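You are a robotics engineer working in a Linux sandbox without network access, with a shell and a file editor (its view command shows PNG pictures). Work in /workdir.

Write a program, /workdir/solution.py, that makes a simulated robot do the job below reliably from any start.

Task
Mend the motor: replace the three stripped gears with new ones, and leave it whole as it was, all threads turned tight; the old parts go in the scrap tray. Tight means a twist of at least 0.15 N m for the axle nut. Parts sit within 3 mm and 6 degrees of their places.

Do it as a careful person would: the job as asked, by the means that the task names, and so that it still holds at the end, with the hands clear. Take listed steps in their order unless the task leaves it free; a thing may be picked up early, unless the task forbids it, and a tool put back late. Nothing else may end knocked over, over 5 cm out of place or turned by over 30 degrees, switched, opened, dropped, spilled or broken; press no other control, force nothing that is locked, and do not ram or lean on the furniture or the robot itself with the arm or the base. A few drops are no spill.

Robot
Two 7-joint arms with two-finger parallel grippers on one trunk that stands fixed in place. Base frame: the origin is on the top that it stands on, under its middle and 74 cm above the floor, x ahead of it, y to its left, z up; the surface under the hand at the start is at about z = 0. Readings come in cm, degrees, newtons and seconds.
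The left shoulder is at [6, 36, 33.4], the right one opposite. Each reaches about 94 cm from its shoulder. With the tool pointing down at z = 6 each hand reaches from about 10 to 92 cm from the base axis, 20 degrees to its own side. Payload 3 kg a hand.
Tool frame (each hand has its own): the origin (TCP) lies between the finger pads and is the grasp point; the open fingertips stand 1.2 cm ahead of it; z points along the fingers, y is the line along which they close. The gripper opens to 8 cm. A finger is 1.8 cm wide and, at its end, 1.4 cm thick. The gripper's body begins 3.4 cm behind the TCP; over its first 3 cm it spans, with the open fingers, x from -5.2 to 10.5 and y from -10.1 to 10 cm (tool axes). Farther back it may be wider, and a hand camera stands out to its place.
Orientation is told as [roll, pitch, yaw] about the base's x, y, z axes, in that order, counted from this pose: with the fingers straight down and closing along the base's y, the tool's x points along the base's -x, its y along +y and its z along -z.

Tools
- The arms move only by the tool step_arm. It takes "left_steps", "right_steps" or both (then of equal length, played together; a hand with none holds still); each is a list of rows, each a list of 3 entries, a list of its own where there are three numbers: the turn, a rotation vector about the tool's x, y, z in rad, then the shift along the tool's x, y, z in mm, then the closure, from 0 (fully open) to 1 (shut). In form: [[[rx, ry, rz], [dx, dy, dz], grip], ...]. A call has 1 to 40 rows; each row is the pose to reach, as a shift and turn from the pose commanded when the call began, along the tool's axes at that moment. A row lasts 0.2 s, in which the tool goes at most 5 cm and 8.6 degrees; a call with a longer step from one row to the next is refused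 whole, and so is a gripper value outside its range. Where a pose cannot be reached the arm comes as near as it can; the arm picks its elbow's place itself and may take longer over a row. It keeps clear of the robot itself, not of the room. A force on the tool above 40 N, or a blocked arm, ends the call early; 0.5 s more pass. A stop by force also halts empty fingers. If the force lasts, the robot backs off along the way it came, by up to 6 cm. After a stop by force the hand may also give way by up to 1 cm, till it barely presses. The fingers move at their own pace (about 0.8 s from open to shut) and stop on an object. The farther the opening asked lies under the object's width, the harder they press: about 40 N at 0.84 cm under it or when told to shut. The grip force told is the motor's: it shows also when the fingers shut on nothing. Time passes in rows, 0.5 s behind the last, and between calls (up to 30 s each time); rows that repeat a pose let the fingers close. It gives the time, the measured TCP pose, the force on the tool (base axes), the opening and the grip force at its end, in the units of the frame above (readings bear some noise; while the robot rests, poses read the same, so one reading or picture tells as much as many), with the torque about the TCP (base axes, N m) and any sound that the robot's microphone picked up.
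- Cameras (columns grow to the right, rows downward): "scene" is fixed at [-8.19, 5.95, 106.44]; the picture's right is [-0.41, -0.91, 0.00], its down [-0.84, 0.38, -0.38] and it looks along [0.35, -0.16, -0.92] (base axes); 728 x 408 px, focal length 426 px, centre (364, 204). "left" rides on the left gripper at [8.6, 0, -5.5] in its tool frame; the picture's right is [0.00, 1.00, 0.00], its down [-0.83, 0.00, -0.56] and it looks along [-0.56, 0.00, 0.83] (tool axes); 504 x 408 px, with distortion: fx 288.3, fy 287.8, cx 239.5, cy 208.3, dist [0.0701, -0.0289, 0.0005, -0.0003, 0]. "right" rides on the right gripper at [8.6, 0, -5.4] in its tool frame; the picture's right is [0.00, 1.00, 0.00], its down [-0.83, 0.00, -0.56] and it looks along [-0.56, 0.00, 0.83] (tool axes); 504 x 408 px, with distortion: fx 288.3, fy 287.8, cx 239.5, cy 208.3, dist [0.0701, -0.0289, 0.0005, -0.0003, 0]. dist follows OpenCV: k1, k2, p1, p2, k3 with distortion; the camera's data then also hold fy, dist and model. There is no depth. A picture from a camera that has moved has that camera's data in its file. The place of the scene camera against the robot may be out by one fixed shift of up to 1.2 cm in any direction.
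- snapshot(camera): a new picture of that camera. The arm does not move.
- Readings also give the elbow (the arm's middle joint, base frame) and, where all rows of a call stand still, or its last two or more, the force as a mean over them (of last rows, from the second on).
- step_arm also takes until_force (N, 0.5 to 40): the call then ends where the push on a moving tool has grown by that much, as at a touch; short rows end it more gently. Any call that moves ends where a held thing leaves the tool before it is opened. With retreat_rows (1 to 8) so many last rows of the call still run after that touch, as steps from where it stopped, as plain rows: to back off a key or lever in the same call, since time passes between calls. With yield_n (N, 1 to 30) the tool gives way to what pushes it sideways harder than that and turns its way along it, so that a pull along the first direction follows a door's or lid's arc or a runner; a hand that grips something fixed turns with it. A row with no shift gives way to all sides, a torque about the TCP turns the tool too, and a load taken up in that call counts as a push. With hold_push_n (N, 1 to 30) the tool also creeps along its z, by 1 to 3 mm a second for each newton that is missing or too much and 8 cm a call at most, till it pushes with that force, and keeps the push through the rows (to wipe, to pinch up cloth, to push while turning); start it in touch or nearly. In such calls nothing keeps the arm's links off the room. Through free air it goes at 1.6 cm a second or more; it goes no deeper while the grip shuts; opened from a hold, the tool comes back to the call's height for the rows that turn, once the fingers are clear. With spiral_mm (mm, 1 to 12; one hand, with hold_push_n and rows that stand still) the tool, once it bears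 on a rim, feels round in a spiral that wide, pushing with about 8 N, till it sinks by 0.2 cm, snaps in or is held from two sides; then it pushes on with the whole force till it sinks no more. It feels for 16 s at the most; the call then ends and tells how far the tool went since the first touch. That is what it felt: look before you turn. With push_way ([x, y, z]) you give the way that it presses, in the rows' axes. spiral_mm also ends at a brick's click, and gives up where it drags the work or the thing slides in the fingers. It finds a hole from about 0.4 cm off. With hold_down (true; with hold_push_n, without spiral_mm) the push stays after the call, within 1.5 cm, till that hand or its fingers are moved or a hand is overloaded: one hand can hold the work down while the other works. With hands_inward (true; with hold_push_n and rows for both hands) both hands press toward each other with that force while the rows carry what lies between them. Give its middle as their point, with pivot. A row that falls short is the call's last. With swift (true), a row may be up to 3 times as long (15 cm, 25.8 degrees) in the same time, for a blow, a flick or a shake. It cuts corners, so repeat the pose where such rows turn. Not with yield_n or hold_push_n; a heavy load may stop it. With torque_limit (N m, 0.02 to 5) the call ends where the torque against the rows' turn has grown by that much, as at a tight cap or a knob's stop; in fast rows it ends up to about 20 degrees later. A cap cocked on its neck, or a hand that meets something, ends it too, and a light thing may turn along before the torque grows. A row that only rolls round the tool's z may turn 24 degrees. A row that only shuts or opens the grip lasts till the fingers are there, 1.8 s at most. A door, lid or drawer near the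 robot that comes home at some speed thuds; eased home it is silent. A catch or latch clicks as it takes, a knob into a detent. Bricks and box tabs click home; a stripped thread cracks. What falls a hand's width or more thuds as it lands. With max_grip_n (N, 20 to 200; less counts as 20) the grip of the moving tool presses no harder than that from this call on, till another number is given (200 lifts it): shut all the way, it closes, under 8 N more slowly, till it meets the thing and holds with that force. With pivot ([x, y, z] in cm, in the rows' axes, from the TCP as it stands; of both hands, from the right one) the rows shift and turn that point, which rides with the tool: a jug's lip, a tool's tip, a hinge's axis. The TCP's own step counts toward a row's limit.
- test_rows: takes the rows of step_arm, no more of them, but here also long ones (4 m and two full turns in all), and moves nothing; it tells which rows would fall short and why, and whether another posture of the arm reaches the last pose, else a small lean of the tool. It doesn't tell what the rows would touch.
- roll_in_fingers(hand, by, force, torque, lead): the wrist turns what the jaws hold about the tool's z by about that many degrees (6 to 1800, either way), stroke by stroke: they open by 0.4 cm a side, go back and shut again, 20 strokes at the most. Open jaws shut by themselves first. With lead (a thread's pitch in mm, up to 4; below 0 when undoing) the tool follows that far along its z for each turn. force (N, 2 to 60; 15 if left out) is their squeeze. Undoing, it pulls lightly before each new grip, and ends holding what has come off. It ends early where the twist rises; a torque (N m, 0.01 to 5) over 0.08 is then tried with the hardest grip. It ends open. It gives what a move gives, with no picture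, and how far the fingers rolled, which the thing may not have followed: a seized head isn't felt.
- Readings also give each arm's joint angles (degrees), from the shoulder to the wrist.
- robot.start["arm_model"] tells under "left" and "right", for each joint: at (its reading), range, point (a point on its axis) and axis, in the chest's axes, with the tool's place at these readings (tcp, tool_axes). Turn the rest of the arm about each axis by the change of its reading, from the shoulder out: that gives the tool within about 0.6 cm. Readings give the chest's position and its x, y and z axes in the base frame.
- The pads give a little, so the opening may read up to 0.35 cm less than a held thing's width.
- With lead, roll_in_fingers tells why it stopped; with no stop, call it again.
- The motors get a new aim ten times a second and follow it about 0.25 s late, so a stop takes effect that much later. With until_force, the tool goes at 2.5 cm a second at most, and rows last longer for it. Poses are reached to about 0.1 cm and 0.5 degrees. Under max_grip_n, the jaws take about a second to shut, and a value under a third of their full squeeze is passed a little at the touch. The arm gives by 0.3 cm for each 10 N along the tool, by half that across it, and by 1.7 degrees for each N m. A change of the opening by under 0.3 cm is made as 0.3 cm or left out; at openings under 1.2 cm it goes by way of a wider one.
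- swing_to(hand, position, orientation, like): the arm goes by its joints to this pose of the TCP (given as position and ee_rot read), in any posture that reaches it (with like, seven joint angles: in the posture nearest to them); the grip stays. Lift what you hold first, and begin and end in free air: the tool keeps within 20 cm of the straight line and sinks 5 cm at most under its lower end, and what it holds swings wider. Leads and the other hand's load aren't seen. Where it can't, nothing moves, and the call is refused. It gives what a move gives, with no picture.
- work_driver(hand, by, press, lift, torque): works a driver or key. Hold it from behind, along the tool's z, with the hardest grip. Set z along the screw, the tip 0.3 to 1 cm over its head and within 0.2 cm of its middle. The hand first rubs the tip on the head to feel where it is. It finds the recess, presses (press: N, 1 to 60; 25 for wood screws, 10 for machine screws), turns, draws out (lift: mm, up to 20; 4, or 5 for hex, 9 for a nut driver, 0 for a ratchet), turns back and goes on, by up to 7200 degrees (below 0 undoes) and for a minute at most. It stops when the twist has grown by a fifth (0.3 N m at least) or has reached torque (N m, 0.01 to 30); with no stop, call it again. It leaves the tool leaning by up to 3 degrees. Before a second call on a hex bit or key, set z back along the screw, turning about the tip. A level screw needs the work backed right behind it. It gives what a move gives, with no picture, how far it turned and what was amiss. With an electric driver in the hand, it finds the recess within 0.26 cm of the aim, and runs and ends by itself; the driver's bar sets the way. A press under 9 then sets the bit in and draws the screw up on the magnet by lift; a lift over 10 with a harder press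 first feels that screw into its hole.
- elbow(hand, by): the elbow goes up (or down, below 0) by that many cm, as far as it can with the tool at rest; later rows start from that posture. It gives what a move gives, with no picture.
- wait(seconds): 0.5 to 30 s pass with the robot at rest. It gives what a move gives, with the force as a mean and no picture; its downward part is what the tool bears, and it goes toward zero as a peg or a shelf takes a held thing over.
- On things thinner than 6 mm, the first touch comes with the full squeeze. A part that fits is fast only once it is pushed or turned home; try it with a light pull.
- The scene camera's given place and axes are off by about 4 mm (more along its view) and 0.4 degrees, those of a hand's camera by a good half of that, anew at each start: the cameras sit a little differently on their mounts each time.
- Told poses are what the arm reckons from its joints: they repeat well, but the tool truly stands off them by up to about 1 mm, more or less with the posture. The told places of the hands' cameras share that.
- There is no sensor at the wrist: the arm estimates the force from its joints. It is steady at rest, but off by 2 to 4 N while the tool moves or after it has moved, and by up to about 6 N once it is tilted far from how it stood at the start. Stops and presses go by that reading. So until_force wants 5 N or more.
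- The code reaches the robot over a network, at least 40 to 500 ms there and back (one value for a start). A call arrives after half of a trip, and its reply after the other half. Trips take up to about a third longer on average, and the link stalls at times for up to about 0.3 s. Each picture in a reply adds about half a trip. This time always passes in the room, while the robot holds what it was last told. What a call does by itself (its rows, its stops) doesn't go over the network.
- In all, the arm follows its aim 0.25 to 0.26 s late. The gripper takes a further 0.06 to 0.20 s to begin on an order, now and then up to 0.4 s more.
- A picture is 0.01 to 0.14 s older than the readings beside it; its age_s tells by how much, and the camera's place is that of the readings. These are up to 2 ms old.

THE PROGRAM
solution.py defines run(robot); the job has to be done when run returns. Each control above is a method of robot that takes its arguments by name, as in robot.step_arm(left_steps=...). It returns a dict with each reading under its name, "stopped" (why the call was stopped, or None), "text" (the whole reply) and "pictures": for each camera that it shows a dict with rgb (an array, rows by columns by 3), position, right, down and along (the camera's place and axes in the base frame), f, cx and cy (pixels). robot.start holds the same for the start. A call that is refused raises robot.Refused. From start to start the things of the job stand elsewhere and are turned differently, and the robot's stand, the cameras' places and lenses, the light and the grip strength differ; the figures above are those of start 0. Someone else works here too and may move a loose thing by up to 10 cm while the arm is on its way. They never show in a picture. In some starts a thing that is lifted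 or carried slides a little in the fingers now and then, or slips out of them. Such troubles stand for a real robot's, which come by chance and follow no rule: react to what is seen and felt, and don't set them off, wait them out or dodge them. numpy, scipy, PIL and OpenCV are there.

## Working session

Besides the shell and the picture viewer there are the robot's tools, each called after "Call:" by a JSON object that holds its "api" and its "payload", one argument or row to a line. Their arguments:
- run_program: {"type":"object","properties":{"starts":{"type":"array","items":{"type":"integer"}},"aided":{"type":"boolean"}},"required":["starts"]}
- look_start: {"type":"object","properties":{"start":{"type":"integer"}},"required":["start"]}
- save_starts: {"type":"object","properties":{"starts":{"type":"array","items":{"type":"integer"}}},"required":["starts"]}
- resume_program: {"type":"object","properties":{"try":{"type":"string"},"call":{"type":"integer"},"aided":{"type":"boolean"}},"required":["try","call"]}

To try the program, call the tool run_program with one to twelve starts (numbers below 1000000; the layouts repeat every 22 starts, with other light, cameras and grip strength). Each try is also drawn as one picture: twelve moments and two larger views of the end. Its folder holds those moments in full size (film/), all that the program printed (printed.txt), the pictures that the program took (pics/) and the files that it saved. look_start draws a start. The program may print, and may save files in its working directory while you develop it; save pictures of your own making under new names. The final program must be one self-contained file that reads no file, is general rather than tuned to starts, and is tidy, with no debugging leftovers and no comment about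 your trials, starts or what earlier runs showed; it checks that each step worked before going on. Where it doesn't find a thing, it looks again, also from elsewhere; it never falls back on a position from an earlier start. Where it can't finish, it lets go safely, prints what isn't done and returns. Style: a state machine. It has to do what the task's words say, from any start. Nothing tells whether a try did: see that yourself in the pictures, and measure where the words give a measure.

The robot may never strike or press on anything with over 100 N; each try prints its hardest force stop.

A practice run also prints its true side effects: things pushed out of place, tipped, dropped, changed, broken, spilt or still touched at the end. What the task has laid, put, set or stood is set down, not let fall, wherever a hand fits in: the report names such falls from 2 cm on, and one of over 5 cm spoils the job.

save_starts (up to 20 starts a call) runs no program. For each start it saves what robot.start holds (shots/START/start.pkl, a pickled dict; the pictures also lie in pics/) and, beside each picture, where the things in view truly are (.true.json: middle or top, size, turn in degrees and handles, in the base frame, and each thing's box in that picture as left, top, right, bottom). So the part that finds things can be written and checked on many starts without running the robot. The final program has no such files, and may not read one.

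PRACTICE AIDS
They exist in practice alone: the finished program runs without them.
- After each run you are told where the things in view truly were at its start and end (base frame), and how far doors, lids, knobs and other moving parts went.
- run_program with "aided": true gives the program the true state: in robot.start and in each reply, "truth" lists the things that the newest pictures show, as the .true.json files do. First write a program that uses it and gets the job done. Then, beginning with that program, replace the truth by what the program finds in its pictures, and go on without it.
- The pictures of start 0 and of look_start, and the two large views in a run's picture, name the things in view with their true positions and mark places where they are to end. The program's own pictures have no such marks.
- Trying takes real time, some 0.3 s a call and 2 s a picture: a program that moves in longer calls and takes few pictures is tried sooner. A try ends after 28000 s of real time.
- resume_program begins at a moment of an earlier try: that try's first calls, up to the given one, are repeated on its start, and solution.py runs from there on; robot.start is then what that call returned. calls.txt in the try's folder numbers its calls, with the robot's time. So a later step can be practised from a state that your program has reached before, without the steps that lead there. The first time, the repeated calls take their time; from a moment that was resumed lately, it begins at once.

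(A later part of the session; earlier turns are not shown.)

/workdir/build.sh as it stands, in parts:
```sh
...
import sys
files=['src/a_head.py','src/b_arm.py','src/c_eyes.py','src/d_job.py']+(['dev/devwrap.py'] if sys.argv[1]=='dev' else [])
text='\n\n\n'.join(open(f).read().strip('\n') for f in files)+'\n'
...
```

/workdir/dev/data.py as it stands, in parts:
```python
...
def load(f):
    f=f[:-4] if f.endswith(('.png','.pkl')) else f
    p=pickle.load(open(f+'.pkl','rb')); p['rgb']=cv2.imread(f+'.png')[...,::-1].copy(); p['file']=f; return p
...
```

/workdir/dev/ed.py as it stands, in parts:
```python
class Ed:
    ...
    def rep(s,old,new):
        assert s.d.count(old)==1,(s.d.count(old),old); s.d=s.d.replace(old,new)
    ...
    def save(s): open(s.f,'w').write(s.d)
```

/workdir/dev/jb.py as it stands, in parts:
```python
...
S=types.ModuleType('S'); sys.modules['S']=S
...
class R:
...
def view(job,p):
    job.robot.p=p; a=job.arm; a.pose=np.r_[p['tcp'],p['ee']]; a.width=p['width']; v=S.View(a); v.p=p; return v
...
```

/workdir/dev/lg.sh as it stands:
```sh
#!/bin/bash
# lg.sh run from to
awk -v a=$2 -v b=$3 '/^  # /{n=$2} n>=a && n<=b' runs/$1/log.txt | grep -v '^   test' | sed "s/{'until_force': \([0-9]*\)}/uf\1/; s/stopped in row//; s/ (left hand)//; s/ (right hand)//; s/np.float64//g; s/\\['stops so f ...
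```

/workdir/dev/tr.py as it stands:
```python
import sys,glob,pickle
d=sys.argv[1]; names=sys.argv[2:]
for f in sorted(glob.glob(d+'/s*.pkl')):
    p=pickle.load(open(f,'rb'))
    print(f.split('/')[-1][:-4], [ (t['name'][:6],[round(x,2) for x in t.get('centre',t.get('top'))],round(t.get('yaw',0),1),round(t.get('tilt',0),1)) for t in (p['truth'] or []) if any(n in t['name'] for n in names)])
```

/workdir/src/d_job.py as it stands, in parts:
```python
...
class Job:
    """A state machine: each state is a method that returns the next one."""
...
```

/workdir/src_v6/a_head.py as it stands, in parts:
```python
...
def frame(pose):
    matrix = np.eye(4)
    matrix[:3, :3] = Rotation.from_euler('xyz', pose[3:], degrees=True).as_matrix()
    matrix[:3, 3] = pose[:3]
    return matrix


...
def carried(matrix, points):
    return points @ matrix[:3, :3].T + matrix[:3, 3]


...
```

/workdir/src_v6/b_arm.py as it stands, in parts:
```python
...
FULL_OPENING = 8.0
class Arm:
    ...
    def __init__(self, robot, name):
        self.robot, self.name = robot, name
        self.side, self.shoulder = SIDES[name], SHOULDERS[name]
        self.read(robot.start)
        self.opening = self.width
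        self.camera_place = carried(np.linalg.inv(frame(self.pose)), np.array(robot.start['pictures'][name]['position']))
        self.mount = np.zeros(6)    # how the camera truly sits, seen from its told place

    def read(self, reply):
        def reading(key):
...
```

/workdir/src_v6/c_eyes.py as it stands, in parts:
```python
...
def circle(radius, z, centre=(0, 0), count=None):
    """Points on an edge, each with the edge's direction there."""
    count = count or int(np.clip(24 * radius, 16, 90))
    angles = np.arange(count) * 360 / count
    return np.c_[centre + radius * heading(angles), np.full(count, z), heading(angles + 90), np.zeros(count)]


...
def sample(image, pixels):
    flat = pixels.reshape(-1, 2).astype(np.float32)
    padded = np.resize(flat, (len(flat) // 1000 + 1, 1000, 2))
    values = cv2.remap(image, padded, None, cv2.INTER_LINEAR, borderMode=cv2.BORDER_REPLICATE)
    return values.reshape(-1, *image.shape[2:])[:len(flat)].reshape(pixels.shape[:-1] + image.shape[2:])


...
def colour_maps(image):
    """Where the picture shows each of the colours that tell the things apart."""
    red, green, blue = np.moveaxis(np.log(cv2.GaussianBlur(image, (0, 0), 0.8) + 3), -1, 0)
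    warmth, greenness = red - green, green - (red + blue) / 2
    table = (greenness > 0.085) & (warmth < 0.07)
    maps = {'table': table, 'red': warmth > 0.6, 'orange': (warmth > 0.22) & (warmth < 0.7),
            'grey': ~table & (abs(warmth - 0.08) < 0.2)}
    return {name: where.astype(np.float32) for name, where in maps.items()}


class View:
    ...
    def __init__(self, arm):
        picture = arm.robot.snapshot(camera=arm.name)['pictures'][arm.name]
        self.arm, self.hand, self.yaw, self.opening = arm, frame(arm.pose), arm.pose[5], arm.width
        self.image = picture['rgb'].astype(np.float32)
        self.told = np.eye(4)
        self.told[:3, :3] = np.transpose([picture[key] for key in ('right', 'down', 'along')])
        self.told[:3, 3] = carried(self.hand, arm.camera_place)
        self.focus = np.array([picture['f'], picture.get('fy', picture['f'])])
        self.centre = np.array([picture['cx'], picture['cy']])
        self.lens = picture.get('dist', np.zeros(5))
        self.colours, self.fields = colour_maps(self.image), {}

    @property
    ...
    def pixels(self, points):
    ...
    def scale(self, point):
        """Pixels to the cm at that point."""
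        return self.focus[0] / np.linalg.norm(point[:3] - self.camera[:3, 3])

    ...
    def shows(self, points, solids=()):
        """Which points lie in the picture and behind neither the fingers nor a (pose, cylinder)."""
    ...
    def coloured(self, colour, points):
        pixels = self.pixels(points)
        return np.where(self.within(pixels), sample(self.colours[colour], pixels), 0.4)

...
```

View /workdir/v/a.png

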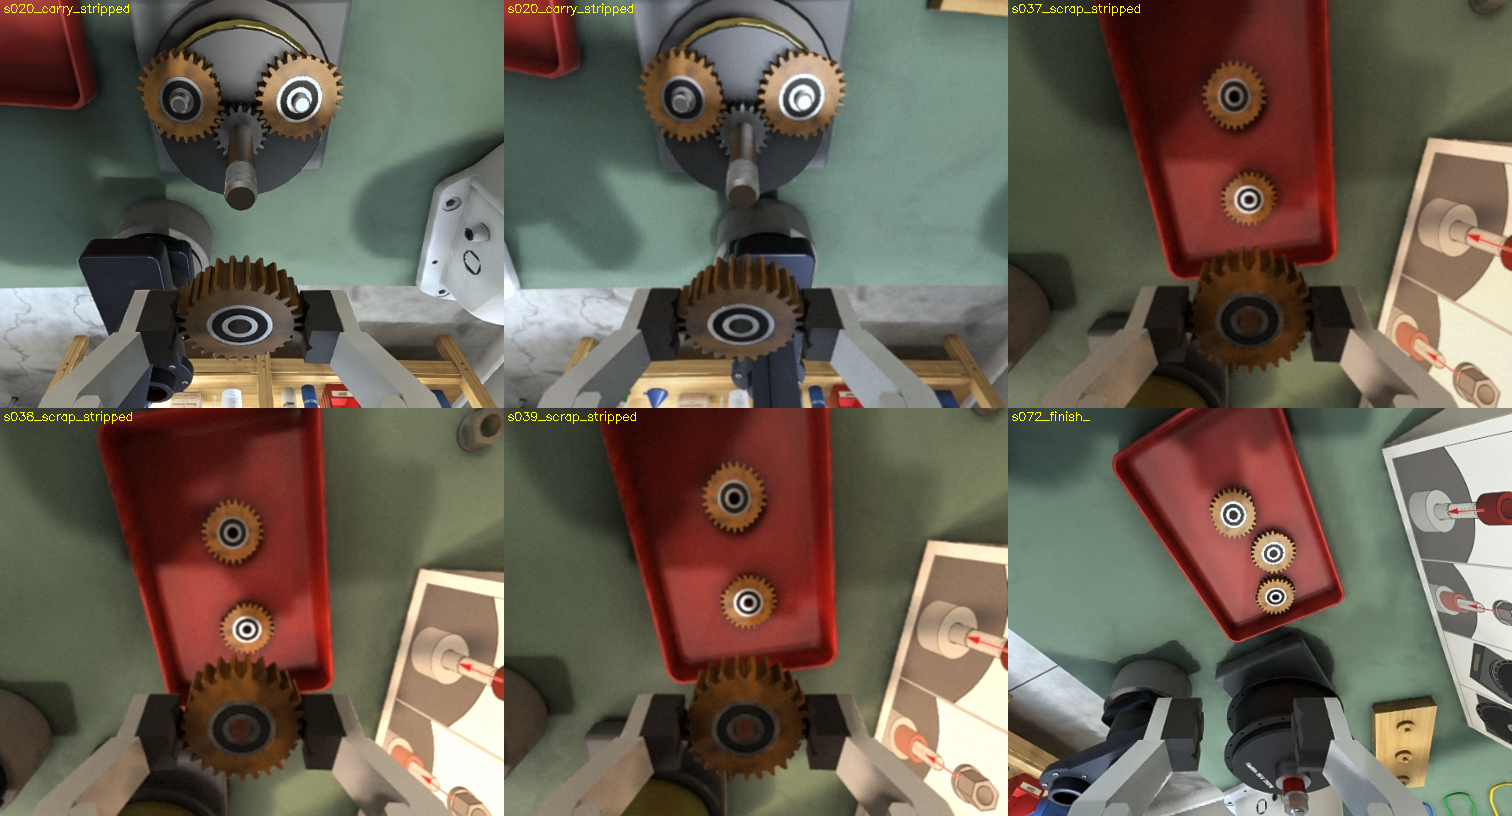

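```bash
cd /workdir && cat dev/data.py; cat > dev/t27.py <<'P'
import glob,pickle,numpy as np
for d in sorted(glob.glob('/workdir/runs/0[23]*')):
    last={}; 
    for f in sorted(glob.glob(d+'/s*.pkl')):
        p=pickle.load(open(f,'rb'))
        for t in p['truth'] or []:
            if t['name'] in('scrap tray','hub motor leaflet','gear board','hub motor core'):
                c=np.array(t['centre'][:2])
                if t['name'] in last and np.linalg.norm(c-last[t['name']])>1: print(d[-12:],f.split('/')[-1],t['name'],last[t['name']],c)
                last[t['name']]=c
P
python dev/t27.py; grep -c 'TRAY MOVED' runs/*/log.txt | grep -v ':0'; grep -c 'RECHECK' runs/*/log.txt | grep -v ':0';  grep -c 'not seen in the fingers' runs/*/log.txt | grep -v ':0'; grep  '^MOVED' runs/*/log.txt | cut -c6-150
```

```text
import pickle, cv2, numpy as np, glob
def load(f):
    f=f[:-4] if f.endswith(('.png','.pkl')) else f
    p=pickle.load(open(f+'.pkl','rb')); p['rgb']=cv2.imread(f+'.png')[...,::-1].copy(); p['file']=f; return p
def pic(run,k): return load(glob.glob(f'/workdir/runs/{run}/s{k:03d}_*.pkl')[0])
def proj(p,P):
    Q=np.asarray(P,float)-np.array(p['position']); d=Q@np.array(p['along']); x=Q@np.array(p['right'])/d; y=Q@np.array(p['down'])/d
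    k1,k2,p1,p2,k3=p['dist']; r=x*x+y*y; g=1+k1*r+k2*r*r
    return np.stack([p['cx']+p['f']*(x*g+2*p1*x*y+p2*(r+2*x*x)),p['cy']+p['fy']*(y*g+p1*(r+2*y*y)+2*p2*x*y)],-1)
def crop(p,P,half,out=660,gamma=0.7):
    u,v=proj(p,P); s=out/(2*half)
    M=np.array([[s,0,out/2-s*u],[0,s,out/2-s*v]])
    im=cv2.warpAffine(p['rgb'][...,::-1].copy(),M,(out,out),flags=cv2.INTER_CUBIC)
    return (255*(im/255.)**gamma).astype('u1'),M
def thing(p,name,near=None):
    c=[t for t in p['truth'] if t['name']==name]
    if near is not None: c.sort(key=lambda t:np.linalg.norm(np.array(t['centre'])-near))
    return c[0] if c else None
023_start100 s009_set_aside_axle.pkl hub motor leaflet [45.1  2.6] [47.4  1.1]
026_start148 s031_recover_hub.pkl hub motor leaflet [45.3 -7.8] [52.  -8.4]
031_start192 s016_search_spacer.pkl hub motor leaflet [45.3 -7.8] [44.1 -7.8]
031_start208 s017_recover_spacer.pkl hub motor leaflet [43.3 12.2] [40.1 13.8]
031_start208 s033_fit_spacer.pkl hub motor leaflet [39.9 13.8] [39.9 19.3]
032_start194 s017_recover_spacer.pkl hub motor leaflet [44.5 -5.8] [48.8 -4.7]
032_start194 s022_recover_spacer.pkl scrap tray [24.2 14.8] [23.4 10.7]
032_start196 s027_carry_spacer.pkl hub motor leaflet [42.8  4.1] [42.4  2.8]
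032_start197 s040_recover_spacer.pkl scrap tray [24.  13.7] [20.2 10.1]
035_start220 s020_recover_hub.pkl hub motor leaflet [44. -8.] [48.7 -9.6]
035_start223 s014_recover_hub.pkl hub motor leaflet [44.1  2.6] [54.4  2.9]
035_start227 s065_recover_hub.pkl scrap tray [18.2 17.6] [17.1 17.9]
035_start227 s065_recover_hub.pkl hub motor leaflet [43.8 -6. ] [48.6 -8.9]
035_start231 s014_recover_hub.pkl hub motor leaflet [45.6  1.9] [46.5  0.9]
runs/035_start225/log.txt:2
runs/036_start244/log.txt:13
runs/027_start157/log.txt:1
runs/027_start158/log.txt:1
runs/027_start159/log.txt:1
runs/027_start160/log.txt:1
runs/027_start161/log.txt:1
runs/027_start163/log.txt:1
runs/035_start225/log.txt:1
runs/035_start227/log.txt:2
runs/036_start243/log.txt:1
runs/035_start227/log.txt:1
runs/036_start243/log.txt:3
runs/036_start246/log.txt:3
023_start120/log.txt:MOVED [ 45.3 -12.8   0.    0.    0.   40. ]
024_start132/log.txt:MOVED new gear [ 23.42 -37.41   0.    -0.     0.    -0.  ] [ 22.33 -36.05   0.    -0.     0.     6.8 ]
024_start132/log.txt:MOVED new gear [ 24.  -27.8   0.    0.    0.   -0. ] [ 24.06 -30.05   0.     0.     0.     1.11]
024_start132/log.txt:MOVED new gear [ 23.49 -37.32   0.    -0.     0.    -0.  ] [ 22.26 -36.13   0.     0.     0.    -6.49]
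024_start132/log.txt:MOVED new gear [ 24.02 -27.83   0.     0.     0.    -0.  ] [ 22.91 -39.31   0.     0.     0.    -8.92]
024_start132/log.txt:MOVED new gear [ 24.   -27.51   0.     0.     0.    -0.  ] [ 22.71 -39.67   0.    -0.     0.    -6.1 ]
024_start132/log.txt:MOVED new gear [ 23.99 -27.46   0.     0.     0.    -0.  ] [ 23.8  -30.09   0.     0.     0.     1.28]
024_start132/log.txt:MOVED new gear [ 23.8  -30.09   0.     0.     0.     1.28] [ 22.74 -39.04   0.    -0.     0.     7.46]
024_start132/log.txt:MOVED new gear [ 22.74 -39.04   0.    -0.     0.     7.46] [ 21.59 -36.39   0.    -0.     0.    10.24]
024_start132/log.txt:MOVED new gear [ 24.12 -27.82   0.     0.     0.    -0.  ] [ 22.9  -39.31   0.     0.     0.    -4.43]
024_start132/log.txt:MOVED new gear [ 23.99 -27.56   0.     0.     0.    -0.  ] [ 22.85 -39.43   0.     0.     0.    -6.82]
024_start132/log.txt:MOVED new gear [ 24.  -27.5   0.    0.    0.   -0. ] [ 22.7  -39.59   0.    -0.     0.    -5.92]
024_start132/log.txt:MOVED new gear [ 24.02 -27.48   0.     0.     0.    -0.  ] [ 23.82 -30.05   0.     0.     0.     1.1 ]
024_start132/log.txt:MOVED new gear [ 23.82 -30.05   0.     0.     0.     1.1 ] [ 23.02 -38.72   0.     0.     0.     7.84]
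024_start132/log.txt:MOVED new gear [ 23.96 -27.57   0.     0.     0.    -0.  ] [ 22.85 -39.42   0.     0.     0.    -6.69]
024_start132/log.txt:MOVED new gear [ 23.96 -27.49   0.     0.     0.    -0.  ] [ 22.92 -39.41   0.     0.     0.    -8.64]
024_start132/log.txt:MOVED new gear [ 23.97 -27.51   0.     0.     0.    -0.  ] [ 22.84 -39.46   0.     0.     0.    -5.89]
024_start132/log.txt:MOVED new gear [ 23.48 -37.43   0.    -0.     0.    -0.  ] [ 22.27 -36.07   0.    -0.     0.    -6.79]
024_start132/log.txt:MOVED new gear [ 24.03 -27.8    0.     0.     0.    -0.  ] [ 22.88 -39.23   0.     0.     0.     7.43]
024_start132/log.txt:MOVED new gear [ 22.88 -39.23   0.     0.     0.     7.43] [ 21.5  -36.32   0.     0.     0.     0.7 ]
024_start132/log.txt:MOVED new gear [ 24.14 -27.82   0.     0.     0.    -0.  ] [ 22.78 -39.65   0.     0.     0.     4.89]
024_start132/log.txt:MOVED new gear [ 23.99 -27.47   0.     0.     0.    -0.  ] [ 22.85 -39.43   0.    -0.     0.    -5.86]
024_start132/log.txt:MOVED new gear [ 22.85 -39.43   0.    -0.     0.    -5.86] [ 21.61 -36.27   0.    -0.     0.   -12.44]
024_start132/log.txt:MOVED new gear [ 21.61 -36.27   0.    -0.     0.   -12.44] [ 23.92 -25.2    0.    -0.     0.   -15.58]
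024_start132/log.txt:MOVED new gear [ 23.92 -25.2    0.    -0.     0.   -15.58] [ 24.04 -30.71   0.    -0.     0.   -10.77]
024_start132/log.txt:MOVED new gear [ 23.4  -37.27   0.    -0.    -0.    -0.  ] [ 22.26 -36.13   0.    -0.     0.     6.42]
024_start132/log.txt:MOVED new gear [ 24.03 -27.82   0.     0.     0.    -0.  ] [ 22.81 -39.57   0.    -0.     0.    -5.62]
024_start132/log.txt:MOVED new gear [ 23.45 -37.54   0.    -0.     0.    -0.  ] [ 22.31 -36.02   0.     0.     0.     3.83]
024_start132/log.txt:MOVED new gear [ 24.01 -27.81   0.     0.     0.    -0.  ] [ 23.84 -29.96   0.     0.     0.     0.92]
024_start132/log.txt:MOVED new gear [ 23.84 -29.96   0.     0.     0.     0.92] [ 22.78 -38.95   0.    -0.     0.    -4.19]
024_start132/log.txt:MOVED new gear [ 24.02 -27.54   0.     0.     0.    -0.  ] [ 23.83 -30.09   0.     0.     0.     1.23]
024_start132/log.txt:MOVED new gear [ 23.83 -30.09   0.     0.     0.     1.23] [ 22.81 -39.     0.    -0.     0.    -4.63]
024_start132/log.txt:MOVED new gear [ 24.02 -27.57   0.     0.     0.    -0.  ] [ 22.84 -39.37   0.     0.     0.    -6.99]
024_start132/log.txt:MOVED new gear [ 23.96 -27.51   0.     0.     0.    -0.  ] [ 22.7  -39.72   0.    -0.     0.    -5.58]
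028_start164/log.txt:MOVED hub shell [ 37.7  -20.11  -0.01  -0.05   0.08 -74.89] [ 37.76 -20.14  -0.01  -0.07   0.   -86.65]
035_start227/log.txt:MOVED axle nut [38.09 24.03 -0.    0.    0.   -5.17] [ 38.83  27.82  -0.     0.     0.   -14.58]
```

```bash
cd /workdir && cat > dev/t28.py <<'P'
from jb import *
import os
def light(run):
    j=S.Job(R()); line=[l for l in open(f'/workdir/runs/{run}/log.txt') if 'SURVEY' in l][-1]
    home,mount,tray,leaf,spot=[np.array(x.split(),float) for x in re.findall(r'\[([^]]*)\]',line)]
    ps=[pickle.load(open(f,'rb')) for f in sorted(glob.glob(f'/workdir/runs/{run}/s*_survey_*.pkl'))[-6:]]
    j.arm=j.arms[ps[0]['cam']]; j.arm.mount=mount; j.arm.camera_place=np.mean([S.carried(np.linalg.inv(S.frame(np.r_[p['tcp'],p['ee']])),np.array(p['position'])) for p in ps],0); j.axle=home[:2]; j.tray=tray; j.leaflet=leaf
    return j
def runs(pat='0[3]*'):
    return [os.path.basename(d) for d in sorted(glob.glob('/workdir/runs/'+pat)) if os.path.exists(d+'/log.txt') and 'SURVEY' in open(d+'/log.txt').read()]
if __name__=='__main__':
    out=[]
    for run in runs('02[789]*')+runs('03[3-6]*'):
        j=light(run)
        for f in sorted(glob.glob(f'/workdir/runs/{run}/s*.pkl')):
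            if 'search' in f or 'recover' in f or not any(k in f for k in ('stripped','new','finish','survey')): continue
            p=load(f); v=view(j,p)
            r,g,b=np.moveaxis(np.log(cv2.GaussianBlur(v.image,(0,0),0.8)+3),-1,0); M=np.dstack([r-g,g-b,g-(r+b)/2,g])
            for t in p['truth'] or []:
                if t['name'] in('stripped gear','planet gear') and t['tilt']<3:
                    c=np.array(t['centre'])+[0,0,0.6]
                    if any(u is not t and 'gear' in u['name'] and 'centre' in u and np.linalg.norm(np.array(u['centre'])[:2]-c[:2])<4 and u['centre'][2]>c[2] for u in p['truth']): continue
                    pts=c+S.circle(1.5,0,count=8)[:,:3]
                    ok=v.shows(pts,[j.axle_solid])
                    if ok.sum()<7 or v.scale(c)<10 or (c[2]<9.8 and c[2]>9 and ('survey' in f or 'finish' in f)): continue
                    out.append((t['name'][0]=='s',f,np.median(S.sample(M,v.pixels(pts[ok])),0),v.coloured('orange' if t['name'][0]=='s' else 'grey',pts[ok]).mean(),c))
    pickle.dump(out,open('/workdir/v/gearcol.pkl','wb'))
P
cd dev && time python t28.py && python - <<'P'
import pickle,numpy as np,matplotlib; matplotlib.use('Agg'); import matplotlib.pyplot as plt
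out=pickle.load(open('/workdir/v/gearcol.pkl','rb'))
old=np.array([o[2] for o in out if o[0]]); new=np.array([o[2] for o in out if not o[0]])
fig,a=plt.subplots(1,2,figsize=(14,6))
for d,c in((old,'orange'),(new,'b')): a[0].plot(d[:,0],d[:,1],'.',c=c,ms=3); a[1].plot(d[:,0]+d[:,1],d[:,3],'.',c=c,ms=3)
a[0].set_xlabel('r-g');a[0].set_ylabel('g-b');a[0].grid();a[1].grid();a[1].set_xlabel('r-b')
plt.savefig('/workdir/v/a.png',dpi=80)
for k in (True,False):
    s=np.array([o[3] for o in out if o[0]==k]); print(k,len(s),[(s<x).mean().round(4) for x in (0.2,0.4,0.6,0.8)])
P
```

```text
real	0m46.007s
user	0m43.126s
sys	0m1.685s
Traceback (most recent call last):
  File "<stdin>", line 1, in <module>
ModuleNotFoundError: No module named 'matplotlib'
```

```bash
cd /workdir && cat > dev/t29.py <<'P'
import pickle,numpy as np,cv2
out=pickle.load(open('/workdir/v/gearcol.pkl','rb'))
im=np.full((600,1300,3),255,'u1')
for x in np.arange(-0.2,0.9,0.1):
    u=int(130+x*600); cv2.line(im,(u,0),(u,600),(220,220,220)); cv2.putText(im,'%.1f'%x,(u,595),0,0.35,(0,0,0))
for y in np.arange(-0.3,1,0.1):
    v=int(450-y*450); cv2.line(im,(0,v),(650,v),(220,220,220)); cv2.putText(im,'%.1f'%y,(0,v),0,0.35,(0,0,0))
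for x in np.arange(-0.2,1.8,0.2):
    u=int(760+x*300); cv2.line(im,(u,0),(u,600),(220,220,220)); cv2.putText(im,'%.1f'%x,(u,595),0,0.35,(0,0,0))
for o in out:
    m=o[2]; c=(0,120,255) if o[0] else (255,0,0)
    cv2.circle(im,(int(130+m[0]*600),int(450-m[1]*450)),1,c,-1); cv2.circle(im,(int(760+(m[0]+m[1])*300),int(1100-m[3]*190)),1,c,-1)
cv2.imwrite('/workdir/v/a.png',im)
for k in (True,False):
    s=np.array([o[3] for o in out if o[0]==k]); print(k,len(s),[(s<x).mean().round(4) for x in (0.2,0.4,0.6,0.8)])
    for o in sorted([o for o in out if o[0]==k],key=lambda o:o[3])[:14]: print('   ',o[1][14:],o[2].round(2),round(o[3],2),o[4].round(1))
P
python dev/t29.py
```

```text
True 1107 [np.float64(0.0018), np.float64(0.0117), np.float64(0.0199), np.float64(0.0352)]
    036_start243/s072_finish_.pkl [0.19 0.28 0.05 5.14] 0.0 [22.9  9.7  1.6]
    027_start155/s021_scrap_stripped.pkl [ 0.    0.   -0.    5.54] 0.12 [16.7 -5.1  9.5]
    036_start243/s022_carry_stripped.pkl [0.19 0.21 0.01 4.4 ] 0.25 [11.5 -8.  18.9]
    036_start243/s024_carry_stripped.pkl [0.19 0.21 0.01 4.34] 0.26 [11.5 -8.  18.9]
    036_start243/s020_carry_stripped.pkl [0.2  0.24 0.01 4.41] 0.35 [11.6 -7.9 18.6]
    036_start240/s024_scrap_stripped.pkl [0.14 0.19 0.03 3.97] 0.38 [25.3 23.   1.6]
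    036_start243/s072_finish_.pkl [0.2  0.31 0.06 5.05] 0.38 [21.5 14.6  1.6]
    036_start246/s020_carry_stripped.pkl [0.2  0.24 0.01 4.34] 0.38 [11.6  2.1 18.6]
    036_start246/s020_carry_stripped.pkl [0.18 0.23 0.02 5.09] 0.38 [16.7 -0.9  9.5]
    036_start246/s022_carry_stripped.pkl [0.19 0.23 0.02 5.16] 0.38 [16.7 -0.9  9.5]
    036_start246/s024_carry_stripped.pkl [0.21 0.23 0.01 4.43] 0.38 [11.6  2.  18.9]
    036_start246/s024_carry_stripped.pkl [0.18 0.23 0.02 5.17] 0.38 [16.7 -0.9  9.5]
    028_start164/s031_scrap_stripped.pkl [0.06 0.08 0.   5.45] 0.38 [16.7 14.9  9.5]
    035_start225/s031_carry_stripped.pkl [0.21 0.3  0.04 5.25] 0.5 [ 16.7 -10.9   9.5]
False 1174 [np.float64(0.0), np.float64(0.0017), np.float64(0.0043), np.float64(0.0051)]
    027_start163/s023_carry_stripped.pkl [0.45 0.72 0.13 3.97] 0.3 [ 22.9 -20.7   3.5]
    027_start158/s050_check_seat_new.pkl [0.01 0.19 0.09 5.53] 0.39 [16.7 -0.9  9.5]
    036_start251/s048_reach_for_loose_part_new.pkl [-0.02  0.16  0.09  4.71] 0.4 [ 22.5 -28.2   3.5]
    036_start251/s050_fit_new.pkl [-0.03  0.15  0.09  4.23] 0.49 [ 16.7 -10.9  18.9]
    036_start251/s033_reach_for_loose_part_new.pkl [-0.02  0.15  0.08  4.63] 0.56 [ 22.5 -28.2   3.5]
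    036_start251/s030_carry_new.pkl [-0.02  0.12  0.07  5.31] 0.71 [ 22.5 -28.2   3.5]
    036_start251/s030_carry_new.pkl [-0.02  0.13  0.08  4.35] 0.81 [ 22.9 -20.7   8.6]
    036_start251/s029_reach_for_loose_part_new.pkl [-0.01  0.15  0.08  4.78] 0.82 [ 22.9 -20.7   3.5]
    035_start231/s044_carry_new.pkl [0.09 0.17 0.04 4.47] 0.86 [ 23.5 -21.4   3.5]
    028_start174/s030_carry_new.pkl [0.03 0.13 0.05 4.27] 0.88 [ 21.3 -21.3   3.5]
    033_start174/s030_carry_new.pkl [0.03 0.11 0.05 4.04] 0.88 [ 21.3 -21.3   3.5]
    033_start210/s034_carry_new.pkl [0.05 0.13 0.04 4.54] 0.88 [ 18.9 -26.7   3.5]
    036_start246/s036_carry_new.pkl [-0.01  0.06  0.04  4.51] 0.88 [ 22.9 -21.8   3.5]
    036_start251/s031_fit_new.pkl [-0.06  0.09  0.07  4.98] 0.88 [11.8 -8.  18.5]
```

View /workdir/v/a.png

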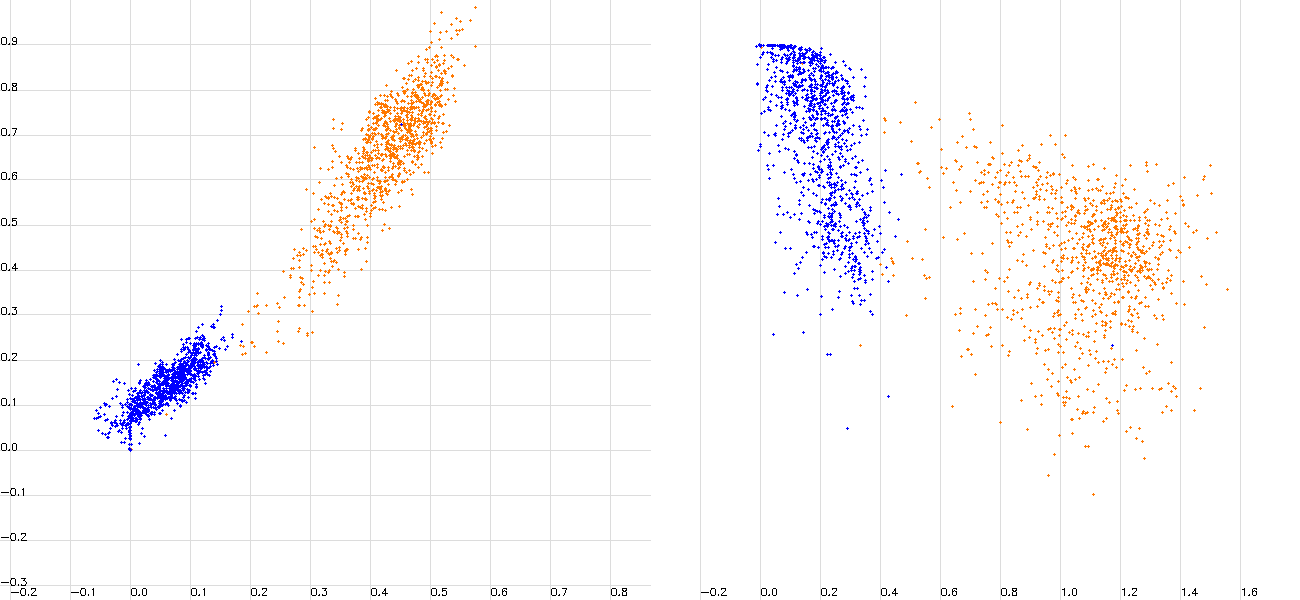

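```bash
cd /workdir && cat > dev/t30.py <<'P'
from t28 import *
out=pickle.load(open('/workdir/v/gearcol.pkl','rb'))
rows=[]
for run in runs('02[789]*')+runs('03[3-6]*'):
    j=light(run); fs=sorted(glob.glob(f'/workdir/runs/{run}/s*_survey_*.pkl'))[-6:]
    fc=[];tc=[]
    for f in fs:
        v=view(j,load(f)); L=np.log(cv2.GaussianBlur(v.image,(0,0),0.8)+3)
        pts=np.array([[-0.9,s*(v.opening/2+o),z] for s in(-1,1) for o,z in((1.3,1.3),(1.6,1.7),(1.9,2.1))])
        px=v.pixels(S.carried(v.hand,pts)); c=S.sample(L,px); fc.append(np.median(np.c_[c[:,0]-c[:,1],c[:,1]-c[:,2],c[:,1]],0))
        m=v.colours['table']>0; c=L[m]; tc.append(np.median(np.c_[c[:,0]-c[:,1],c[:,1]-c[:,2]],0))
    if run=='036_start251':
        im=v.image[...,::-1].astype('u1').copy()
        for u in px: cv2.circle(im,tuple(int(x) for x in u),3,(0,0,255))
        cv2.imwrite('/workdir/v/a.png',im)
    new=[o[2][:2] for o in out if not o[0] and run in o[1] and o[2][3]<5.2]; old=[o[2][:2] for o in out if o[0] and run in o[1]]
    if len(new)>5 and len(old)>5: rows.append(np.r_[np.median(fc,0),np.std(fc,0)[:2],np.median(tc,0),np.median(new,0),np.median(old,0)]); print(run,rows[-1])
rows=np.array(rows)
for name,k in(('table',5),('new',7),('old',9)):
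    print(name,rows[:,k:k+2].mean(0),(100*rows[:,k:k+2].std(0)),'after fingers',(rows[:,k:k+2]-rows[:,:2]).mean(0),100*(rows[:,k:k+2]-rows[:,:2]).std(0),'after table',100*(rows[:,k:k+2]-rows[:,5:7]).std(0))
print(rows[:,:2].mean(0),rows[:,:2].std(0))
P
cd dev && python t30.py | tail -32
```

```text
034_start159 [ 0.07  0.08  5.04  0.01  0.03 -0.08  0.2   0.1   0.15  0.44  0.59]
034_start165 [ 0.01  0.05  4.93  0.01  0.03 -0.12  0.18  0.03  0.12  0.42  0.68]
034_start170 [ 0.01  0.06  5.07  0.01  0.03 -0.14  0.18  0.05  0.17  0.4   0.68]
034_start180 [ 0.07  0.1   4.97  0.02  0.03 -0.06  0.23  0.1   0.18  0.49  0.7 ]
034_start184 [ 0.08  0.08  4.9   0.03  0.06 -0.05  0.21  0.12  0.18  0.5   0.73]
034_start190 [ 0.09  0.09  5.04  0.01  0.03 -0.05  0.21  0.14  0.18  0.48  0.71]
034_start191 [ 0.04  0.06  4.8   0.01  0.03 -0.1   0.19  0.08  0.17  0.47  0.72]
034_start201 [ 0.06  0.11  4.96  0.03  0.05 -0.09  0.22  0.08  0.18  0.41  0.67]
034_start207 [ 0.08  0.12  4.98  0.01  0.03 -0.07  0.24  0.12  0.23  0.47  0.74]
034_start208 [ 0.04  0.07  4.89  0.04  0.05 -0.1   0.18  0.04  0.12  0.39  0.56]
035_start221 [ 0.05  0.12  5.01  0.01  0.03 -0.1   0.24  0.07  0.19  0.43  0.7 ]
035_start222 [ 0.06  0.08  4.81  0.02  0.02 -0.05  0.24  0.11  0.19  0.48  0.69]
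035_start225 [ 0.    0.06  5.11  0.01  0.03 -0.14  0.17  0.04  0.16  0.36  0.57]
035_start226 [ 0.04  0.06  4.95  0.01  0.03 -0.1   0.19  0.08  0.14  0.44  0.7 ]
035_start227 [ 0.07  0.14  4.79  0.02  0.04 -0.06  0.27  0.1   0.21  0.47  0.74]
035_start229 [ 0.05  0.11  4.75  0.01  0.03 -0.09  0.24  0.08  0.18  0.43  0.73]
035_start230 [ 0.05  0.11  4.93  0.03  0.04 -0.09  0.22  0.07  0.17  0.39  0.56]
036_start240 [ 0.04  0.04  5.14  0.03  0.04 -0.09  0.18  0.07  0.13  0.43  0.62]
036_start241 [ 0.03  0.09  4.86  0.02  0.03 -0.1   0.23  0.09  0.22  0.41  0.68]
036_start242 [ 0.02  0.05  5.26  0.01  0.04 -0.12  0.18  0.06  0.15  0.41  0.65]
036_start243 [-0.04 -0.01  5.22  0.02  0.04 -0.18  0.14 -0.01  0.09  0.32  0.55]
036_start245 [ 0.    0.06  4.85  0.01  0.03 -0.16  0.16  0.02  0.14  0.39  0.61]
036_start246 [-0.04 -0.02  5.17  0.01  0.03 -0.19  0.09 -0.01  0.08  0.34  0.55]
036_start247 [ 0.08  0.14  4.68  0.02  0.03 -0.06  0.25  0.09  0.18  0.48  0.8 ]
036_start248 [ 0.01  0.07  4.96  0.01  0.03 -0.14  0.19  0.03  0.15  0.4   0.69]
036_start249 [ 0.05  0.08  4.98  0.01  0.02 -0.09  0.19  0.07  0.13  0.44  0.73]
036_start250 [ 0.11  0.12  5.01  0.03  0.03 -0.03  0.24  0.15  0.2   0.5   0.73]
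036_start251 [-0.07  0.04  4.85  0.01  0.03 -0.22  0.16 -0.03  0.11  0.34  0.66]
table [-0.1   0.21] [3.98 3.45] after fingers [-0.14  0.12] [0.93 1.48] after table [0. 0.]
new [0.08 0.16] [3.91 3.66] after fingers [0.03 0.08] [1.19 2.05] after table [1.21 1.78]
old [0.43 0.67] [4.6  6.25] after fingers [0.39 0.59] [2.21 4.96] after table [2.01 5.1 ]
[0.05 0.08] [0.04 0.03]
```

View /workdir/v/a.png

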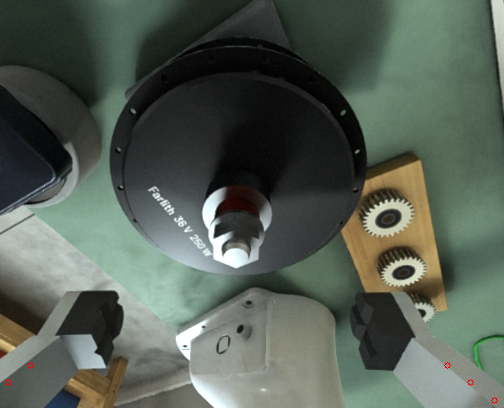

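```bash
cd /workdir && dev/lg.sh 036_start243 186 196 200; python dev/tr.py runs/036_start243 stripp | sed -n 33,36p | cut -c1-200; dev/lg.sh 036_start247 250 262 200;  python dev/tr.py runs/036_start247 retain | grep -A3 'reach_for_loose_part_ret' | cut -c1-200; grep -n 'stops so far' runs/036_start240/log.txt | head -3 | cut -c1-300; cat runs/036_start240/printed.txt | head; sed -n 30,45p runs/036_start240/calls.txt | cut -c1-200
```

```text
  # 188 507.8 r522   [21.58,14.47,14.03] [0.7,12.0,-74.9] [-2.2,-2.1,0.1] 4.21 [24.4,-25.3,39.4,172.0,18.1,41.2,-30.6]  
   pic s033_scrap_stripped (call 189)
  # 190 510.3 r524   [21.56,14.34,5.59] [0.3,12.0,-74.9] [-0.5,0.0,-0.4] 4.21 [3.8,3.1,47.2,170.5,-22.2,19.6,-2.1]  
  # 191 512.8 r527  uf7 [21.6,14.42,3.08] [0.2,12.0,-74.9] [-1.5,-0.5,1.6] 4.21 [7.9,12.8,35.8,166.8,-47.2,19.0,15.6]  
  # 192 516.5 r531  uf6 [21.57,14.48,1.8] [0.2,12.0,-75.0] [-1.8,0.4,0.4] 4.21 [11.5,16.6,30.4,164.9,-55.0,18.5,21.5] STOP  13: touch 
  # 193 517.6 r533   [21.56,14.48,1.81] [0.1,12.0,-75.0] [-1.5,0.8,1.6] 5.41 [11.4,16.6,30.5,164.9,-54.9,18.4,21.3] STOP  1: the force on the tool passed its limit at 40 N (the readings are from after
  # 194 519.2 r534   [21.63,14.49,7.83] [0.0,11.9,-75.1] [-0.5,-0.4,-0.4] 5.41 [4.7,-7.5,55.5,172.2,7.4,23.8,-22.9]  
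   pic s034_scrap_stripped (call 195)
STATE move_done stripped gear
STATE next_move new gear
STATE reach_for_loose_part new gear
  # 196 521.0 r536 elbow {'by': 15} [21.63,14.48,7.82] [0.1,12.0,-75.0] [-0.4,-0.4,-0.5] 5.41 [4.6,-7.5,55.5,172.1,7.1,23.9,-22.5]  
s032_carry_stripped [('stripp', [23.0, 9.7, 1.0], -15.0, 0), ('stripp', [21.0, 5.3, 1.0], -89.0, 0), ('stripp', [16.7, -5.1, 18.1], 60.0, 0)]
s033_scrap_stripped [('stripp', [23.0, 9.7, 1.0], -15.0, 0), ('stripp', [21.0, 5.3, 1.0], -89.0, 0), ('stripp', [21.6, 14.6, 13.3], -64.0, 12)]
s034_scrap_stripped [('stripp', [22.9, 9.7, 1.0], -15.0, 0), ('stripp', [20.9, 5.3, 1.0], -89.0, 0), ('stripp', [21.5, 14.6, 1.0], -65.0, 0)]
s035_reach_for_loose_part_new []
  # 250 643.1 r617   [16.78,-5.2,42.05] [-0.1,-0.1,55.7] [0.3,-1.8,-0.1] 4.29 [13.2,-40.5,48.5,128.7,29.2,82.0,105.1]  
  # 251 647.5 r619 swing_to  [40.43,11.88,45.98] [0.1,0.2,-75.0] [-0.6,-1.0,0.4] 4.29 [33.8,-25.2,1.1,125.5,0.2,79.7,-40.3]  
  # 253 653.0 r622   [55.44,42.63,45.89] [0.1,38.5,63.5] [-0.2,-2.0,-0.8] 4.29 [-0.9,5.4,-19.5,94.3,28.2,108.9,45.0]  
  # 254 656.3 r623   [56.17,44.09,7.93] [0.1,40.0,70.0] [-0.6,-2.0,0.4] 4.29 [-2.2,32.6,-17.5,114.5,42.0,70.1,23.0]  
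   pic s041_reach_for_loose_part_retaining (call 255)
STATE grasp retaining plate
  # 256 658.5 r626   [56.16,44.22,4.08] [0.1,40.0,70.1] [-0.4,-2.5,0.4] 4.29 [-3.2,37.6,-16.2,112.8,43.8,67.7,20.7]  
  # 257 661.0 r627  uf7 [56.16,44.11,1.95] [-0.3,40.1,70.1] [-0.3,-1.7,0.3] 4.29 [-3.8,40.2,-15.2,112.0,45.2,66.1,19.4]  
  # 259 662.8 r628   [56.16,44.11,1.96] [-0.3,40.1,70.1] [-0.3,-1.7,0.3] 0.0 [-3.8,40.2,-15.3,112.0,45.2,66.1,19.4]  
grasp: the part has left the fingers
STATE recover retaining plate
   pic s042_recover_retaining (call 260)
  # 261 664.9 r630   [56.16,44.11,1.96] [-0.3,40.1,70.1] [-0.3,-1.8,0.3] 3.8 [-3.8,40.2,-15.3,112.0,45.2,66.1,19.4]  
s041_reach_for_loose_part_retaining [('retain', [55.8, 43.2, 0.7], -20.0, 0)]
s042_recover_retaining [('retain', [58.3, 47.8, 0.7], -29.0, 0)]
s043_search_retaining [('retain', [58.3, 47.8, 0.7], -29.0, 0)]
s044_search_retaining [('retain', [58.3, 47.8, 0.7], -29.0, 0)]
--
s046_reach_for_loose_part_retaining [('retain', [58.3, 47.8, 0.7], -29.0, 0)]
s047_carry_retaining [('retain', [58.3, 47.8, 5.7], -29.0, 0)]
s048_fit_retaining [('retain', [15.6, -7.4, 18.6], 149.0, 0)]
s049_check_seat_retaining [('retain', [15.4, -7.3, 10.3], 150.0, 0)]
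SPIRAL new gear [ 0.04  0.03 -0.12  0.2   0.29 -0.03]
The motor is mended.
30 53.5 s step_arm
31 53.8 s snapshot
32 62.6 s test_rows
33 64.8 s step_arm
34 65.7 s step_arm
35 68.0 s step_arm
36 68.3 s test_rows
37 132.1 s roll_in_fingers
38 203.3 s roll_in_fingers
39 233.5 s roll_in_fingers
40 235.2 s step_arm
41 236.2 s step_arm
42 241.4 s step_arm
43 242.9 s step_arm
44 243.2 s snapshot
45 245.3 s elbow
```

```bash
cd /workdir && python - <<'P'
import sys; sys.path.insert(0,'dev')
from ed import Ed
e=Ed('b_arm.py')
e.rep('''        self.mount = np.zeros(6)    # how the camera truly sits, seen from its told place
''','''        self.mount = np.zeros(6)    # how the camera truly sits, seen from its told place
        self.greys = []             # the colours that the camera has given to the grey fingers
''')
e.save()
e=Ed('c_eyes.py')
e.rep('''    table = (greenness > 0.085) & (warmth < 0.07)
    maps = {'table': table, 'red': warmth > 0.6, 'orange': (warmth > 0.22) & (warmth < 0.7),
            'grey': ~table & (abs(warmth - 0.08) < 0.2)}''','''    table = (greenness > 0.075) & (warmth < 0.02)
    maps = {'table': table, 'red': warmth > 0.55, 'orange': (warmth > 0.15) & (warmth < 0.65),
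            'grey': ~table & (abs(warmth - 0.03) < 0.2)}''')
e.rep('''        self.colours, self.fields = colour_maps(self.image), {}
''','''        self.colours, self.fields = colour_maps(self.image / self.colour_cast()), {}

    def colour_cast(self):
        """The gains of red, green and blue, as the open fingers have shown them in this camera's pictures."""
        if self.opening > FULL_OPENING - 1:
            links = [[-0.9, side * (self.opening / 2 + 0.35 + 0.55 * z), z] for side in (-1, 1) for z in (1.0, 1.3, 1.6)]
            greys = sample(self.image, self.pixels(carried(self.hand, np.array(links)))) + 1
            self.arm.greys += list(greys / greys[:, 1:2])
        return np.median(self.arm.greys, 0)
''')
e.save()
P
cat > dev/t31.py <<'P'
from t28 import *
ims=[]
for run in runs('036*')[:6]:
    j=light(run); f=sorted(glob.glob(f'/workdir/runs/{run}/s*_survey_*.pkl'))[-2]; j.arm.mount=np.zeros(6)
    v=view(j,load(f)); im=v.image[...,::-1].astype('u1').copy()
    links = [[-0.9, side * (v.opening / 2 + 0.35 + 0.55 * z), z] for side in (-1, 1) for z in (1.0, 1.3, 1.6)]
    for u in v.pixels(S.carried(v.hand,np.array(links))): cv2.circle(im,tuple(int(x) for x in u),3,(0,0,255))
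    ims.append(im[270:]); print(v.colour_cast())
cv2.imwrite('/workdir/v/a.png',np.vstack([np.hstack(ims[k:k+2]) for k in (0,2,4)]))
P
cd dev && python t31.py
```

```text
[1.06 1.   0.93]
[1.01 1.   0.94]
[1.05 1.   0.92]
[0.93 1.   1.04]
[1.14 1.   0.85]
[1.01 1.   0.93]
```

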